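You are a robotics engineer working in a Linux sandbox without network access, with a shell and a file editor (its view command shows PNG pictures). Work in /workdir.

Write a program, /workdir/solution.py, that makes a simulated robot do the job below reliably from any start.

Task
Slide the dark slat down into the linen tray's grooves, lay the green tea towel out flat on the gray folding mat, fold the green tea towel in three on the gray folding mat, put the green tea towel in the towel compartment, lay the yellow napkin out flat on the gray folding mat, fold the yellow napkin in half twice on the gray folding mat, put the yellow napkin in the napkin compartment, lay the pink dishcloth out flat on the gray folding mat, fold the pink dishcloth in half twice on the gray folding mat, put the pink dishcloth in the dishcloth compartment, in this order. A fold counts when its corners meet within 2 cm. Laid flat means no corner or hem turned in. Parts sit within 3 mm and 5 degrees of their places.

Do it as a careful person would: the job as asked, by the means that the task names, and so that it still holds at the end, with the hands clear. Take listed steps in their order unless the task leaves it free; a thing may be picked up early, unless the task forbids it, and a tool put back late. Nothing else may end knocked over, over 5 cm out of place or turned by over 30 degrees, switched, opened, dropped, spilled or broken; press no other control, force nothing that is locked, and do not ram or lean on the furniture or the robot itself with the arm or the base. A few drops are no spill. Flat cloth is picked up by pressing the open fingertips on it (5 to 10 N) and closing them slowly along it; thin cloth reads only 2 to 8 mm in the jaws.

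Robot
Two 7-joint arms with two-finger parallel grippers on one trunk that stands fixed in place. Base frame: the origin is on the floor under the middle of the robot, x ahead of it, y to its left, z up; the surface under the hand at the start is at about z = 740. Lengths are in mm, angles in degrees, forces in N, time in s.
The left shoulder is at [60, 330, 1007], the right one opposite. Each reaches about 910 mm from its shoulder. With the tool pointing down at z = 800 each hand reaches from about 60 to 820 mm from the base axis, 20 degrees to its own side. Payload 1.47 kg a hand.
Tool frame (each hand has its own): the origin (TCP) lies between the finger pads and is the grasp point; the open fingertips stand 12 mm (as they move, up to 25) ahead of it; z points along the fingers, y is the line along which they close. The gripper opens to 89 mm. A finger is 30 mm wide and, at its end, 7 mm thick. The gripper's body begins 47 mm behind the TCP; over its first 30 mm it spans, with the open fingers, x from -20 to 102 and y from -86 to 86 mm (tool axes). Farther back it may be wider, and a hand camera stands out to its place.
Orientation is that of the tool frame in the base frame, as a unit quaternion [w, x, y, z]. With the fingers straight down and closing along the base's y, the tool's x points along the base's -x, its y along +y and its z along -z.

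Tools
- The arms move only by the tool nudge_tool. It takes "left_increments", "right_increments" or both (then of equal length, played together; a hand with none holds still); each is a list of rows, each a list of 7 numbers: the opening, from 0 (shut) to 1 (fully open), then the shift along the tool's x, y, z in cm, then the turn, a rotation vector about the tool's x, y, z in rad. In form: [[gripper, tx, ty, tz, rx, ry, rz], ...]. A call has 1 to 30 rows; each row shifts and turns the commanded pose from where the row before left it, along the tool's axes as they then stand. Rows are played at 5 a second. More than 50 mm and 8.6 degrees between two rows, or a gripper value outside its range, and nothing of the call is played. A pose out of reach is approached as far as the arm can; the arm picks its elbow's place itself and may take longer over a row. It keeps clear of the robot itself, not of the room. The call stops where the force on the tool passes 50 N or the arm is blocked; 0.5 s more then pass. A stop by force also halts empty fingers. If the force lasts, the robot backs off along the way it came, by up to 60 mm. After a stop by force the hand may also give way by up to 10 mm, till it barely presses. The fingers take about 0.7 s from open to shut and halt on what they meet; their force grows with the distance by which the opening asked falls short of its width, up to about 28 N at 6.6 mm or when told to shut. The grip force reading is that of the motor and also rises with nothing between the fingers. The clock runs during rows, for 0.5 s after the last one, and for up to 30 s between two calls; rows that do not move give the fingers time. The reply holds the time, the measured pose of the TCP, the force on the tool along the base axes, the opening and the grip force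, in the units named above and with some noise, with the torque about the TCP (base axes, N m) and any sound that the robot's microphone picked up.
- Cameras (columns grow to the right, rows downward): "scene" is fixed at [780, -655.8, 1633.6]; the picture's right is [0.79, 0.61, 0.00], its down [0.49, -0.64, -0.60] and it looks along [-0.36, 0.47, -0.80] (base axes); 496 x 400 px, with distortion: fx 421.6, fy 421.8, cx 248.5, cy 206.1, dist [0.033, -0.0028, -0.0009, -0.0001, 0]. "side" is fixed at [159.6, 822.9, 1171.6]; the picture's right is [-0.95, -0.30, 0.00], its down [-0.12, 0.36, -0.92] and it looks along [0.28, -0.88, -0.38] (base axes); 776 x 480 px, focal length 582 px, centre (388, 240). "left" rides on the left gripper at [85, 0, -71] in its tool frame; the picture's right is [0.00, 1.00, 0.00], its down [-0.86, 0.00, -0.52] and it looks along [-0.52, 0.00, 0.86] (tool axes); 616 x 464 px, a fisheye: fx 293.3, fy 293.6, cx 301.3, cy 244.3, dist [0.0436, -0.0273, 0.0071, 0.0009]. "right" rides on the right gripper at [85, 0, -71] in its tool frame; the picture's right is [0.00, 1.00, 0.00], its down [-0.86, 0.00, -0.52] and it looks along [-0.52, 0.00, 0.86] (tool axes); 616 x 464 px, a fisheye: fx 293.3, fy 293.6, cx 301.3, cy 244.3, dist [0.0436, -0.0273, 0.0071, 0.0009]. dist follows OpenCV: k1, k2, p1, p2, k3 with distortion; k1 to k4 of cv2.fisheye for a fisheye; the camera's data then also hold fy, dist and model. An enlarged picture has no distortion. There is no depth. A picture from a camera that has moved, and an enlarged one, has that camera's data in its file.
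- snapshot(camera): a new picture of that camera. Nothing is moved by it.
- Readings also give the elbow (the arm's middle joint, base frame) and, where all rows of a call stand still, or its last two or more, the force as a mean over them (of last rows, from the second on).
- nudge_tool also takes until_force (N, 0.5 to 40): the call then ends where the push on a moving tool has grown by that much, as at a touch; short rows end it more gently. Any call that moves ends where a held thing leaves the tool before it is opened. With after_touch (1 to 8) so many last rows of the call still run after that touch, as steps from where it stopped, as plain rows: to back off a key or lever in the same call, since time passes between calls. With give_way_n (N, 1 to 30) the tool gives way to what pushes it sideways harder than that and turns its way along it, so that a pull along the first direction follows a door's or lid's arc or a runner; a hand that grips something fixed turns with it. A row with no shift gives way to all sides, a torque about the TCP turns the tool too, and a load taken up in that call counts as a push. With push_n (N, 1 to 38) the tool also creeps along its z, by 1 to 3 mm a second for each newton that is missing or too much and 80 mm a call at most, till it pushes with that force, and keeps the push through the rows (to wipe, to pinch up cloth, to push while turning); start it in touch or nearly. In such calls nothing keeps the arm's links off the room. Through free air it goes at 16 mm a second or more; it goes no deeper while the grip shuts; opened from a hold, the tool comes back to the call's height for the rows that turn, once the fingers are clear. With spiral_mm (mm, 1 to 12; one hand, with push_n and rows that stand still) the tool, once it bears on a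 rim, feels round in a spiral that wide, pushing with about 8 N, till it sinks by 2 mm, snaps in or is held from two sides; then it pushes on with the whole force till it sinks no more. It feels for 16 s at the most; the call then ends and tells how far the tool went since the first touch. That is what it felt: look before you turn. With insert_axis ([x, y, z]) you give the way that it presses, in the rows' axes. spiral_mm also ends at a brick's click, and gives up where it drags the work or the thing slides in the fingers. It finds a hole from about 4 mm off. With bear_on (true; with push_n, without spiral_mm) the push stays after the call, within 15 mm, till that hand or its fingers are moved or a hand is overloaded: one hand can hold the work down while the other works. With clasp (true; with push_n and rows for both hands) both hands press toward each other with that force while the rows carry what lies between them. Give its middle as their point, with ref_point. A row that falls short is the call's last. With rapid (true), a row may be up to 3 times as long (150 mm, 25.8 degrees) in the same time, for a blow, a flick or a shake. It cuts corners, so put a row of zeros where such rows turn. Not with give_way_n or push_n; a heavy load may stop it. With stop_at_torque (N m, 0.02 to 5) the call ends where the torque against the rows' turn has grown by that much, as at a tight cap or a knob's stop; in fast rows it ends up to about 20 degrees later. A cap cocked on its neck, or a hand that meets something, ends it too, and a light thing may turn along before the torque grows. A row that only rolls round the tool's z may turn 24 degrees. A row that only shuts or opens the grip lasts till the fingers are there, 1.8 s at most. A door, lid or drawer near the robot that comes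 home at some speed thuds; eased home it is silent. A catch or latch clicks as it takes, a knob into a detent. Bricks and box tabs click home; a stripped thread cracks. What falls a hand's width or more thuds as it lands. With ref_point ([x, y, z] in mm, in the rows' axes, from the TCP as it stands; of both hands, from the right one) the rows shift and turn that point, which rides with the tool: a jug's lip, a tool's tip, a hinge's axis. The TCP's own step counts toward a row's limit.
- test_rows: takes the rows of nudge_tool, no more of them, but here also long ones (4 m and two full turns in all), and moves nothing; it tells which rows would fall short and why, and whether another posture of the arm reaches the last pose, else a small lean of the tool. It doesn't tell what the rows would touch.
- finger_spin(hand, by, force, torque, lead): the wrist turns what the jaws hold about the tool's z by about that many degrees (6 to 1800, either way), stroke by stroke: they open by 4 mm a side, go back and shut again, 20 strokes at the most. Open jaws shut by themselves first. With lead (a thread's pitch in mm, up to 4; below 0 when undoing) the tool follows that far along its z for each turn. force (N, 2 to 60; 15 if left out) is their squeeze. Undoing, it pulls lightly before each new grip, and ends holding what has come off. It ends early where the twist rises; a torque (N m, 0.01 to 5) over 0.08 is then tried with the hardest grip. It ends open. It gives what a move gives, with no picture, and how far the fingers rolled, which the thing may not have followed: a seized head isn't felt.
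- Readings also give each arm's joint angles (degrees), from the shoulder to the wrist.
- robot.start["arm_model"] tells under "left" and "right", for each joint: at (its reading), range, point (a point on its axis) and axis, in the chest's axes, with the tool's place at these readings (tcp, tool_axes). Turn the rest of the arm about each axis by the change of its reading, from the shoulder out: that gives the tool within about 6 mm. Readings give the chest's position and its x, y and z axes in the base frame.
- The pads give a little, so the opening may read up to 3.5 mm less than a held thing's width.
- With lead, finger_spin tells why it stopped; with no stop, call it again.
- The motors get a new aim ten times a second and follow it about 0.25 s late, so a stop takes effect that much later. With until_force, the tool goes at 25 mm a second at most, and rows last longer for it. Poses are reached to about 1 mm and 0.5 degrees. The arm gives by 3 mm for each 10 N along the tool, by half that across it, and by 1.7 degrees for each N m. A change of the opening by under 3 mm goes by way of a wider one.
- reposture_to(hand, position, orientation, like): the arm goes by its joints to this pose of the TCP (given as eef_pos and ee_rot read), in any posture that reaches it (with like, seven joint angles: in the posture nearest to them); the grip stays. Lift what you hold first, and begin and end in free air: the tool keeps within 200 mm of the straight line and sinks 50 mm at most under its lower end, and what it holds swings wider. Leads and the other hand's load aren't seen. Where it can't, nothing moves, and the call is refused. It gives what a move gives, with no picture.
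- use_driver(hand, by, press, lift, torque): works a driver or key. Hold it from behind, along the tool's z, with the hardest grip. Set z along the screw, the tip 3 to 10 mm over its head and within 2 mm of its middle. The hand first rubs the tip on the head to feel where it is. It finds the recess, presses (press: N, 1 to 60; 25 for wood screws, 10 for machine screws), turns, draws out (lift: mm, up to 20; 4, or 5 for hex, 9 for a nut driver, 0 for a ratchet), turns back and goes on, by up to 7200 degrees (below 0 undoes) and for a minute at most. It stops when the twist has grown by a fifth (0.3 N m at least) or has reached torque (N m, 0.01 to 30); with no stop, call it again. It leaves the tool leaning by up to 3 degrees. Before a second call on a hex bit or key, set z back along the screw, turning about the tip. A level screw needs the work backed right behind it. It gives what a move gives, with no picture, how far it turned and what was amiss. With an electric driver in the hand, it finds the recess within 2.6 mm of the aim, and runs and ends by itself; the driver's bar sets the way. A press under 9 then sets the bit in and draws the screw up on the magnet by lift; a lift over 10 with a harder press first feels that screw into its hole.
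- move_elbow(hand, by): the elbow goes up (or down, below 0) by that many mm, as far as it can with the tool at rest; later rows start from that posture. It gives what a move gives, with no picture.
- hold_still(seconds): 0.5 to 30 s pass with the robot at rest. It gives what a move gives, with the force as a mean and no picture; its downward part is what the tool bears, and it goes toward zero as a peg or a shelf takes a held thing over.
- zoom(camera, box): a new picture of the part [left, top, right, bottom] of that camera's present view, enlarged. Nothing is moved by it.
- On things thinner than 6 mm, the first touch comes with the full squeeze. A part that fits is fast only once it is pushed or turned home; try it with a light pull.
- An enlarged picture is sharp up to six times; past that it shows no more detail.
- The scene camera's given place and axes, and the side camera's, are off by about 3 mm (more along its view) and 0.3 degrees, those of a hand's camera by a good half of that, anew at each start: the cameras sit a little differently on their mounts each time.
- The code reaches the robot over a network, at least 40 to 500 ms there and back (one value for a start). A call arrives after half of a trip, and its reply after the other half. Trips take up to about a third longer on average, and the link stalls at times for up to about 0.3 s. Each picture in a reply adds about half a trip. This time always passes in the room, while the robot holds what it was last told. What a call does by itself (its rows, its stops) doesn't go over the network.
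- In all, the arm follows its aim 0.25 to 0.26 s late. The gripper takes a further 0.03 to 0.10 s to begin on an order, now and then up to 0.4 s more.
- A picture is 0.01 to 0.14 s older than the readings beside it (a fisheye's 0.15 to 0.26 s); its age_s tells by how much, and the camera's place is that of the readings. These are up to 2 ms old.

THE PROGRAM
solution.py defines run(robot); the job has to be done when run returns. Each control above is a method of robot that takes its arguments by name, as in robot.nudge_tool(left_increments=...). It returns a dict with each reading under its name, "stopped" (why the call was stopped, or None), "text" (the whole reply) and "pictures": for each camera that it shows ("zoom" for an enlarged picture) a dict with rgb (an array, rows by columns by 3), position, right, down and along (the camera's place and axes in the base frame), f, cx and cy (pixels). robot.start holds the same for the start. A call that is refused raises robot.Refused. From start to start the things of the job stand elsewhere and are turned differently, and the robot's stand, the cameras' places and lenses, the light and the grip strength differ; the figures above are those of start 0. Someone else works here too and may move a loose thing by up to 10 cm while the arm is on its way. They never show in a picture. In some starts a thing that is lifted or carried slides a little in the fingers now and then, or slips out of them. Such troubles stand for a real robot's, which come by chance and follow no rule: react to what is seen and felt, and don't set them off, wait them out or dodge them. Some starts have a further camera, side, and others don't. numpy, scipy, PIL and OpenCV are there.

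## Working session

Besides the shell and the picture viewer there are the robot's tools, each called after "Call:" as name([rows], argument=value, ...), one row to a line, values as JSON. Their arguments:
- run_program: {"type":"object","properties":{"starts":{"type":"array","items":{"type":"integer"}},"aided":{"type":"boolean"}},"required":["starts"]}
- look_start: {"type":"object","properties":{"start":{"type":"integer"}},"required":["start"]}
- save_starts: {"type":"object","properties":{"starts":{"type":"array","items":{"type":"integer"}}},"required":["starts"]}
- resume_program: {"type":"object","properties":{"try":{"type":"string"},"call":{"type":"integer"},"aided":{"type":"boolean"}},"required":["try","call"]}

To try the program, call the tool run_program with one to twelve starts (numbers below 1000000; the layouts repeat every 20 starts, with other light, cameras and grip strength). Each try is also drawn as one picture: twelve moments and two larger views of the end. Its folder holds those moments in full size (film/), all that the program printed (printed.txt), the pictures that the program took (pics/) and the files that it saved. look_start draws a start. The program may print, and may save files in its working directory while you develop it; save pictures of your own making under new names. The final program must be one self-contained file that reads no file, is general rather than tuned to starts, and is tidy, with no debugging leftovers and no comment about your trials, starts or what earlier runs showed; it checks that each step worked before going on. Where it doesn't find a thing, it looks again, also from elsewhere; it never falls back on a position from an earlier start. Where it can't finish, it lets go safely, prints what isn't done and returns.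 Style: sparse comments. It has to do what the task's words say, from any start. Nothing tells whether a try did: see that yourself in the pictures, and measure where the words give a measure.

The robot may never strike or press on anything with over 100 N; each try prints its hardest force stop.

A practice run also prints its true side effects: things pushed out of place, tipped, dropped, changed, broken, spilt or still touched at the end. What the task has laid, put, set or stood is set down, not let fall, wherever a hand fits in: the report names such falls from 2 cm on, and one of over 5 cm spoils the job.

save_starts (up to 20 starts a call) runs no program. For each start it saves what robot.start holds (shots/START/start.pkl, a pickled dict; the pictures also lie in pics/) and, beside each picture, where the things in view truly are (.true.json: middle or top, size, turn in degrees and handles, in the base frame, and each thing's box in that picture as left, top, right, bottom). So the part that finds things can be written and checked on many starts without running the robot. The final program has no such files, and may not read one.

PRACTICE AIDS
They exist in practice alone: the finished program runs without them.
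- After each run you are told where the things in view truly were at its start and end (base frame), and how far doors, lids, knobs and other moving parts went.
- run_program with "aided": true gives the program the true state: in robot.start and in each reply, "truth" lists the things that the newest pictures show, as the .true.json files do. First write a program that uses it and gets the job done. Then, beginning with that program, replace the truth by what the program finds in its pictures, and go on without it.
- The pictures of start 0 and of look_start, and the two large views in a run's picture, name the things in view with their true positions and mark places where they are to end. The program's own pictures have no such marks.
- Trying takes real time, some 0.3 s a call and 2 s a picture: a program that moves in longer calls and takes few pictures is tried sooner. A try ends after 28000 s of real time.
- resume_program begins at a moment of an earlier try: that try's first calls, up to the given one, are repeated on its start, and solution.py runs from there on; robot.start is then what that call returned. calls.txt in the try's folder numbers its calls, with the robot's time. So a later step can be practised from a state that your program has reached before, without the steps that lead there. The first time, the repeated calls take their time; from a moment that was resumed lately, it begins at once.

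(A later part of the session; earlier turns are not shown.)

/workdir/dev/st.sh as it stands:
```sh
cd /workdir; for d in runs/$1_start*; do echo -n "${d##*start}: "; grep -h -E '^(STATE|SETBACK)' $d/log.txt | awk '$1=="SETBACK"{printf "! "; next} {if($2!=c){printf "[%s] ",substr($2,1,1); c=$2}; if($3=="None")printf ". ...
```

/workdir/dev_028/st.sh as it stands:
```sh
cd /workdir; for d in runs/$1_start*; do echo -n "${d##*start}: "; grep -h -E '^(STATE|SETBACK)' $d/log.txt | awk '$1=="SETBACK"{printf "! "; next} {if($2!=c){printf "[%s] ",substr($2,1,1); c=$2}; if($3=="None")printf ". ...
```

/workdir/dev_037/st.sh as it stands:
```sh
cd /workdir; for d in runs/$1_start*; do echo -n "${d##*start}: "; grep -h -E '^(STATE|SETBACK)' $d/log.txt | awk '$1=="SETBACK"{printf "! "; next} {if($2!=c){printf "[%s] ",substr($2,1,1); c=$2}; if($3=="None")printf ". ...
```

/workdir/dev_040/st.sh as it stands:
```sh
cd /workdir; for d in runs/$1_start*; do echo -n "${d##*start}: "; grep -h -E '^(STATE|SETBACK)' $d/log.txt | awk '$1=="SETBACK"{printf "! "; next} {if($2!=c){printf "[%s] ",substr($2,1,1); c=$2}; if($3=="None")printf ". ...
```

Call:
run_program(starts=[3,8,17,39,12,4,45,13,19,5,46,15])

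```text
start 3: the program ran to its end; ended at 421 s after 190 calls; force stops 0; side effects: none; picture: runs/041_start3/film.png
truly, at the start (base frame, mm): dark slat middle [469.0, -459.0, 773.0], turned 10.0 degrees; green tea towel middle [374.0, -418.0, 758.0]; gray folding mat top [401.0, -70.0, 743.0], turned -90.0 degrees; towel compartment top [652.0, -314.0, 746.0], turned -90.0 degrees; yellow napkin middle [387.0, 293.0, 759.0]; napkin compartment top [652.0, -53.0, 746.0], turned -90.0 degrees; pink dishcloth middle [540.0, 346.0, 756.0]; dishcloth compartment top [652.0, 131.0, 746.0], turned -90.0 degrees; linen tray middle [652.0, -130.0, 761.0], turned -90.0 degrees
truly, at the end (base frame, mm): dark slat middle [469.0, -459.0, 773.0], turned 10.0 degrees; green tea towel middle [649.0, -322.0, 750.0]; gray folding mat top [401.0, -70.0, 743.0], turned -90.0 degrees; towel compartment top [652.0, -314.0, 746.0], turned -90.0 degrees; yellow napkin middle [387.0, 293.0, 759.0]; napkin compartment top [652.0, -53.0, 746.0], turned -90.0 degrees; pink dishcloth middle [540.0, 346.0, 756.0]; dishcloth compartment top [652.0, 131.0, 746.0], turned -90.0 degrees; slat stand middle [469.0, -459.0, 751.0], turned 10.0 degrees; linen tray middle [652.0, -130.0, 761.0], turned -90.0 degrees
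412 done en tea towel
Not done: folding and putting away the yellow napkin

start 8: the program ran to its end; ended at 424 s after 194 calls; force stops 0; side effects: none; picture: runs/041_start8/film.png
truly, at the start (base frame, mm): dark slat middle [491.0, -445.0, 773.0], turned -8.0 degrees; green tea towel middle [374.0, -418.0, 758.0]; gray folding mat top [401.0, -70.0, 743.0], turned -90.0 degrees; towel compartment top [652.0, -314.0, 746.0], turned -90.0 degrees; yellow napkin middle [387.0, 293.0, 759.0]; napkin compartment top [652.0, -53.0, 746.0], turned -90.0 degrees; pink dishcloth middle [540.0, 346.0, 756.0]; dishcloth compartment top [652.0, 131.0, 746.0], turned -90.0 degrees; linen tray middle [652.0, -130.0, 761.0], turned -90.0 degrees; slat stand middle [491.0, -445.0, 751.0], turned -8.0 degrees
truly, at the end (base frame, mm): dark slat middle [491.0, -445.0, 773.0], turned -8.0 degrees; green tea towel middle [399.0, 16.0, 756.0]; gray folding mat top [401.0, -70.0, 743.0], turned -90.0 degrees; towel compartment top [652.0, -314.0, 746.0], turned -90.0 degrees; yellow napkin middle [385.0, 293.0, 759.0]; napkin compartment top [652.0, -53.0, 746.0], turned -90.0 degrees; pink dishcloth middle [540.0, 346.0, 756.0]; dishcloth compartment top [652.0, 131.0, 746.0], turned -90.0 degrees; slat stand middle [491.0, -445.0, 751.0], turned -8.0 degrees; linen tray middle [652.0, -130.0, 761.0], turned -90.0 degrees
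401 green the cloth slipped out
Not done: folding and putting away the green tea towel

start 17: the program ran to its end; ended at 418 s after 201 calls; force stops 0; side effects: none; picture: runs/041_start17/film.png
truly, at the start (base frame, mm): dark slat middle [499.0, -447.0, 773.0], turned 1.0 degrees; green tea towel middle [374.0, -418.0, 758.0]; gray folding mat top [401.0, -70.0, 743.0], turned -90.0 degrees; towel compartment top [652.0, -314.0, 746.0], turned -90.0 degrees; yellow napkin middle [387.0, 293.0, 759.0]; napkin compartment top [652.0, -53.0, 746.0], turned -90.0 degrees; pink dishcloth middle [540.0, 346.0, 756.0]; dishcloth compartment top [652.0, 131.0, 746.0], turned -90.0 degrees; linen tray middle [652.0, -130.0, 761.0], turned -90.0 degrees; slat stand middle [499.0, -447.0, 751.0], turned 1.0 degrees
truly, at the end (base frame, mm): dark slat middle [499.0, -447.0, 773.0], turned 1.0 degrees; green tea towel middle [649.0, -323.0, 751.0]; gray folding mat top [401.0, -70.0, 743.0], turned -90.0 degrees; towel compartment top [652.0, -314.0, 746.0], turned -90.0 degrees; yellow napkin middle [428.0, -84.0, 752.0]; napkin compartment top [652.0, -53.0, 746.0], turned -90.0 degrees; pink dishcloth middle [540.0, 347.0, 756.0]; dishcloth compartment top [652.0, 131.0, 746.0], turned -90.0 degrees; slat stand middle [499.0, -447.0, 751.0], turned 1.0 degrees; linen tray middle [652.0, -130.0, 761.0], turned -90.0 degrees
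380 done en tea towel
Not done: folding and putting away the yellow napkin

start 39: the program ran to its end; ended at 424 s after 209 calls; force stops 0; side effects: none; picture: runs/041_start39/film.png
truly, at the start (base frame, mm): dark slat middle [493.0, -455.0, 773.0], turned 24.0 degrees; green tea towel middle [374.0, -418.0, 758.0]; gray folding mat top [401.0, -70.0, 743.0], turned -90.0 degrees; towel compartment top [652.0, -314.0, 746.0], turned -90.0 degrees; yellow napkin middle [387.0, 293.0, 759.0]; napkin compartment top [652.0, -53.0, 746.0], turned -90.0 degrees; pink dishcloth middle [540.0, 346.0, 756.0]; dishcloth compartment top [652.0, 131.0, 746.0], turned -90.0 degrees; linen tray middle [652.0, -130.0, 761.0], turned -90.0 degrees; slat stand middle [493.0, -455.0, 751.0], turned 24.0 degrees
truly, at the end (base frame, mm): dark slat middle [493.0, -455.0, 773.0], turned 24.0 degrees; green tea towel middle [369.0, -7.0, 746.0]; gray folding mat top [401.0, -70.0, 743.0], turned -90.0 degrees; towel compartment top [652.0, -314.0, 746.0], turned -90.0 degrees; yellow napkin middle [385.0, 293.0, 758.0]; napkin compartment top [652.0, -53.0, 746.0], turned -90.0 degrees; pink dishcloth middle [540.0, 346.0, 756.0]; dishcloth compartment top [652.0, 131.0, 746.0], turned -90.0 degrees; slat stand middle [493.0, -455.0, 751.0], turned 24.0 degrees; linen tray middle [652.0, -130.0, 761.0], turned -90.0 degrees
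Not done: folding and putting away the green tea towel

start 12: the program ran to its end; ended at 406 s after 201 calls; force stops 0; side effects: none; picture: runs/041_start12/film.png
truly, at the start (base frame, mm): dark slat middle [479.0, -466.0, 773.0], turned -20.0 degrees; green tea towel middle [374.0, -418.0, 758.0]; gray folding mat top [401.0, -70.0, 743.0], turned -90.0 degrees; towel compartment top [652.0, -314.0, 746.0], turned -90.0 degrees; yellow napkin middle [387.0, 293.0, 759.0]; napkin compartment top [652.0, -53.0, 746.0], turned -90.0 degrees; pink dishcloth middle [541.0, 346.0, 756.0]; dishcloth compartment top [652.0, 131.0, 746.0], turned -90.0 degrees; linen tray middle [652.0, -130.0, 761.0], turned -90.0 degrees; slat stand middle [479.0, -466.0, 751.0], turned -20.0 degrees
truly, at the end (base frame, mm): dark slat middle [479.0, -466.0, 773.0], turned -20.0 degrees; green tea towel middle [374.0, -418.0, 758.0]; gray folding mat top [401.0, -70.0, 743.0], turned -90.0 degrees; towel compartment top [652.0, -314.0, 746.0], turned -90.0 degrees; yellow napkin middle [387.0, 293.0, 759.0]; napkin compartment top [652.0, -53.0, 746.0], turned -90.0 degrees; pink dishcloth middle [402.0, -20.0, 746.0]; dishcloth compartment top [652.0, 131.0, 746.0], turned -90.0 degrees; slat stand middle [479.0, -466.0, 751.0], turned -20.0 degrees; linen tray middle [652.0, -130.0, 761.0], turned -90.0 degrees
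98 pink the cloth slipped out
Not done: folding and putting away the pink dishcloth

start 4: the program ran to its end; ended at 411 s after 204 calls; force stops 0; side effects: none; picture: runs/041_start4/film.png
truly, at the start (base frame, mm): dark slat middle [481.0, -468.0, 773.0], turned -5.0 degrees; green tea towel middle [374.0, -418.0, 758.0]; gray folding mat top [401.0, -70.0, 743.0], turned -90.0 degrees; towel compartment top [652.0, -314.0, 746.0], turned -90.0 degrees; yellow napkin middle [387.0, 293.0, 759.0]; napkin compartment top [652.0, -53.0, 746.0], turned -90.0 degrees; pink dishcloth middle [540.0, 346.0, 756.0]; dishcloth compartment top [652.0, 131.0, 746.0], turned -90.0 degrees; linen tray middle [652.0, -130.0, 761.0], turned -90.0 degrees; slat stand middle [481.0, -468.0, 751.0], turned -5.0 degrees
truly, at the end (base frame, mm): dark slat middle [481.0, -468.0, 773.0], turned -5.0 degrees; green tea towel middle [374.0, -418.0, 758.0]; gray folding mat top [401.0, -70.0, 743.0], turned -90.0 degrees; towel compartment top [652.0, -314.0, 746.0], turned -90.0 degrees; yellow napkin middle [425.0, 27.0, 749.0]; napkin compartment top [652.0, -53.0, 746.0], turned -90.0 degrees; pink dishcloth middle [638.0, 129.0, 752.0]; dishcloth compartment top [652.0, 131.0, 746.0], turned -90.0 degrees; slat stand middle [481.0, -468.0, 751.0], turned -5.0 degrees; linen tray middle [652.0, -130.0, 761.0], turned -90.0 degrees
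223 done nk dishcloth
Not done: folding and putting away the yellow napkin

start 45: the program ran to its end; ended at 409 s after 194 calls; force stops 0; side effects: none; picture: runs/041_start45/film.png
truly, at the start (base frame, mm): dark slat middle [477.0, -496.0, 773.0], turned -18.0 degrees; green tea towel middle [374.0, -418.0, 758.0]; gray folding mat top [401.0, -70.0, 743.0], turned -90.0 degrees; towel compartment top [652.0, -314.0, 746.0], turned -90.0 degrees; yellow napkin middle [387.0, 293.0, 759.0]; napkin compartment top [652.0, -53.0, 746.0], turned -90.0 degrees; pink dishcloth middle [540.0, 346.0, 756.0]; dishcloth compartment top [652.0, 131.0, 746.0], turned -90.0 degrees; linen tray middle [652.0, -130.0, 761.0], turned -90.0 degrees; slat stand middle [477.0, -496.0, 751.0], turned -18.0 degrees
truly, at the end (base frame, mm): dark slat middle [477.0, -496.0, 773.0], turned -18.0 degrees; green tea towel middle [374.0, -418.0, 758.0]; gray folding mat top [401.0, -70.0, 743.0], turned -90.0 degrees; towel compartment top [652.0, -314.0, 746.0], turned -90.0 degrees; yellow napkin middle [387.0, 293.0, 759.0]; napkin compartment top [652.0, -53.0, 746.0], turned -90.0 degrees; pink dishcloth middle [496.0, -25.0, 751.0]; dishcloth compartment top [652.0, 131.0, 746.0], turned -90.0 degrees; slat stand middle [477.0, -496.0, 751.0], turned -18.0 degrees; linen tray middle [652.0, -130.0, 761.0], turned -90.0 degrees
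Not done: folding and putting away the pink dishcloth

start 13: the program ran to its end; ended at 428 s after 221 calls; force stops 0; side effects: none; picture: runs/041_start13/film.png
truly, at the start (base frame, mm): dark slat middle [498.0, -494.0, 773.0], turned 18.0 degrees; green tea towel middle [374.0, -418.0, 758.0]; gray folding mat top [401.0, -70.0, 743.0], turned -90.0 degrees; towel compartment top [652.0, -314.0, 746.0], turned -90.0 degrees; yellow napkin middle [387.0, 293.0, 759.0]; napkin compartment top [652.0, -53.0, 746.0], turned -90.0 degrees; pink dishcloth middle [540.0, 346.0, 756.0]; dishcloth compartment top [652.0, 131.0, 746.0], turned -90.0 degrees; linen tray middle [652.0, -130.0, 761.0], turned -90.0 degrees; slat stand middle [498.0, -494.0, 751.0], turned 18.0 degrees
truly, at the end (base frame, mm): dark slat middle [498.0, -494.0, 773.0], turned 18.0 degrees; green tea towel middle [374.0, -418.0, 758.0]; gray folding mat top [401.0, -70.0, 743.0], turned -90.0 degrees; towel compartment top [652.0, -314.0, 746.0], turned -90.0 degrees; yellow napkin middle [467.0, -14.0, 748.0]; napkin compartment top [652.0, -53.0, 746.0], turned -90.0 degrees; pink dishcloth middle [541.0, 347.0, 756.0]; dishcloth compartment top [652.0, 131.0, 746.0], turned -90.0 degrees; slat stand middle [498.0, -494.0, 751.0], turned 18.0 degrees; linen tray middle [652.0, -130.0, 761.0], turned -90.0 degrees
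Not done: folding and putting away the yellow napkin

start 19: the program ran to its end; ended at 418 s after 225 calls; force stops 0; side effects: none; picture: runs/041_start19/film.png
truly, at the start (base frame, mm): dark slat middle [493.0, -455.0, 773.0], turned 24.0 degrees; green tea towel middle [374.0, -418.0, 758.0]; gray folding mat top [401.0, -70.0, 743.0], turned -90.0 degrees; towel compartment top [652.0, -314.0, 746.0], turned -90.0 degrees; yellow napkin middle [387.0, 293.0, 759.0]; napkin compartment top [652.0, -53.0, 746.0], turned -90.0 degrees; pink dishcloth middle [540.0, 346.0, 756.0]; dishcloth compartment top [652.0, 131.0, 746.0], turned -90.0 degrees; slat stand middle [493.0, -455.0, 751.0], turned 24.0 degrees; linen tray middle [652.0, -130.0, 761.0], turned -90.0 degrees
truly, at the end (base frame, mm): dark slat middle [493.0, -455.0, 773.0], turned 24.0 degrees; green tea towel middle [374.0, -418.0, 758.0]; gray folding mat top [401.0, -70.0, 743.0], turned -90.0 degrees; towel compartment top [652.0, -314.0, 746.0], turned -90.0 degrees; yellow napkin middle [418.0, -165.0, 752.0]; napkin compartment top [652.0, -53.0, 746.0], turned -90.0 degrees; pink dishcloth middle [540.0, 346.0, 756.0]; dishcloth compartment top [652.0, 131.0, 746.0], turned -90.0 degrees; slat stand middle [493.0, -455.0, 751.0], turned 24.0 degrees; linen tray middle [652.0, -130.0, 761.0], turned -90.0 degrees
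Not done: folding and putting away the yellow napkin

start 5: the program ran to its end; ended at 414 s after 198 calls; force stops 0; side effects: none; picture: runs/041_start5/film.png
truly, at the start (base frame, mm): dark slat middle [477.0, -496.0, 773.0], turned -18.0 degrees; green tea towel middle [374.0, -418.0, 758.0]; gray folding mat top [401.0, -70.0, 743.0], turned -90.0 degrees; towel compartment top [652.0, -314.0, 746.0], turned -90.0 degrees; yellow napkin middle [387.0, 293.0, 759.0]; napkin compartment top [652.0, -53.0, 746.0], turned -90.0 degrees; pink dishcloth middle [540.0, 346.0, 756.0]; dishcloth compartment top [652.0, 131.0, 746.0], turned -90.0 degrees; linen tray middle [652.0, -130.0, 761.0], turned -90.0 degrees; slat stand middle [477.0, -496.0, 751.0], turned -18.0 degrees
truly, at the end (base frame, mm): dark slat middle [477.0, -496.0, 773.0], turned -18.0 degrees; green tea towel middle [374.0, -418.0, 758.0]; gray folding mat top [401.0, -70.0, 743.0], turned -90.0 degrees; towel compartment top [652.0, -314.0, 746.0], turned -90.0 degrees; yellow napkin middle [311.0, -4.0, 750.0]; napkin compartment top [652.0, -53.0, 746.0], turned -90.0 degrees; pink dishcloth middle [541.0, 347.0, 755.0]; dishcloth compartment top [652.0, 131.0, 746.0], turned -90.0 degrees; slat stand middle [477.0, -496.0, 751.0], turned -18.0 degrees; linen tray middle [652.0, -130.0, 761.0], turned -90.0 degrees
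Not done: folding and putting away the yellow napkin

start 46: the program ran to its end; ended at 428 s after 205 calls; force stops 0; side effects: none; picture: runs/041_start46/film.png
truly, at the start (base frame, mm): dark slat middle [486.0, -482.0, 773.0], turned 18.0 degrees; green tea towel middle [374.0, -418.0, 758.0]; gray folding mat top [401.0, -70.0, 743.0], turned -90.0 degrees; towel compartment top [652.0, -314.0, 746.0], turned -90.0 degrees; yellow napkin middle [387.0, 293.0, 759.0]; napkin compartment top [652.0, -53.0, 746.0], turned -90.0 degrees; pink dishcloth middle [540.0, 346.0, 756.0]; dishcloth compartment top [652.0, 131.0, 746.0], turned -90.0 degrees; linen tray middle [652.0, -130.0, 761.0], turned -90.0 degrees; slat stand middle [486.0, -482.0, 751.0], turned 18.0 degrees
truly, at the end (base frame, mm): dark slat middle [486.0, -482.0, 773.0], turned 18.0 degrees; green tea towel middle [374.0, -418.0, 758.0]; gray folding mat top [401.0, -70.0, 743.0], turned -90.0 degrees; towel compartment top [652.0, -314.0, 746.0], turned -90.0 degrees; yellow napkin middle [365.0, -173.0, 756.0]; napkin compartment top [652.0, -53.0, 746.0], turned -90.0 degrees; pink dishcloth middle [541.0, 347.0, 756.0]; dishcloth compartment top [652.0, 131.0, 746.0], turned -90.0 degrees; slat stand middle [486.0, -482.0, 751.0], turned 18.0 degrees; linen tray middle [652.0, -130.0, 761.0], turned -90.0 degrees
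109 yellow stopped in row 3 (left hand): the held thing left the tool; the comman
Not done: folding and putting away the yellow napkin

start 15: the program ran to its end; ended at 410 s after 189 calls; force stops 2, the hardest at 54 N; side effects: none; picture: runs/041_start15/film.png
truly, at the start (base frame, mm): dark slat middle [489.0, -475.0, 773.0], turned 33.0 degrees; green tea towel middle [374.0, -418.0, 758.0]; gray folding mat top [401.0, -70.0, 743.0], turned -90.0 degrees; towel compartment top [652.0, -314.0, 746.0], turned -90.0 degrees; yellow napkin middle [387.0, 293.0, 759.0]; napkin compartment top [652.0, -53.0, 746.0], turned -90.0 degrees; pink dishcloth middle [540.0, 346.0, 756.0]; dishcloth compartment top [652.0, 131.0, 746.0], turned -90.0 degrees; linen tray middle [652.0, -130.0, 761.0], turned -90.0 degrees; slat stand middle [489.0, -475.0, 751.0], turned 33.0 degrees
truly, at the end (base frame, mm): dark slat middle [489.0, -475.0, 773.0], turned 33.0 degrees; green tea towel middle [374.0, -418.0, 758.0]; gray folding mat top [401.0, -70.0, 743.0], turned -90.0 degrees; towel compartment top [652.0, -314.0, 746.0], turned -90.0 degrees; yellow napkin middle [401.0, -14.0, 745.0]; napkin compartment top [652.0, -53.0, 746.0], turned -90.0 degrees; pink dishcloth middle [541.0, 347.0, 756.0]; dishcloth compartment top [652.0, 131.0, 746.0], turned -90.0 degrees; slat stand middle [489.0, -475.0, 751.0], turned 33.0 degrees; linen tray middle [652.0, -130.0, 761.0], turned -90.0 degrees
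208 yellow a hand could not get to its place
335 yellow stopped in row 4 (left hand): the force on the tool passed its limit a
Not done: folding and putting away the yellow napkin
```

```bash
cd /workdir; bash dev/st.sh 041
```

```text
12: [p] ....! ....... 0@267  1@287 ..... end 403
13: [y] ........... 0@226 .. 0@300 .. 0@352 ... end 425
15: [y] ... 0@99 .. 0@174  1@196 ! ... 0@303  1@326 ! .. 0@406  end 406
17: [g] ................. 0@335  1@354  2@380 [y] .. end 414
19: [y] .................... 0@340  1@360 .. end 414
3: [g] ............. 0@366  1@386  2@412 [y] . end 418
39: [g] ............. 0@274 ...... end 422
4: [p] ..... 0@135  1@157  2@176  3@197  4@223 [y] ..... 0@364 .. end 407
45: [p] ........ 0@212  1@232 ....... end 405
46: [y] ....! .......... 0@361  1@381 .. end 425
5: [y] ... 0@87 ... 0@184  1@206  2@225 ....... end 410
8: [g] ............ 0@332 ..! . end 420
```

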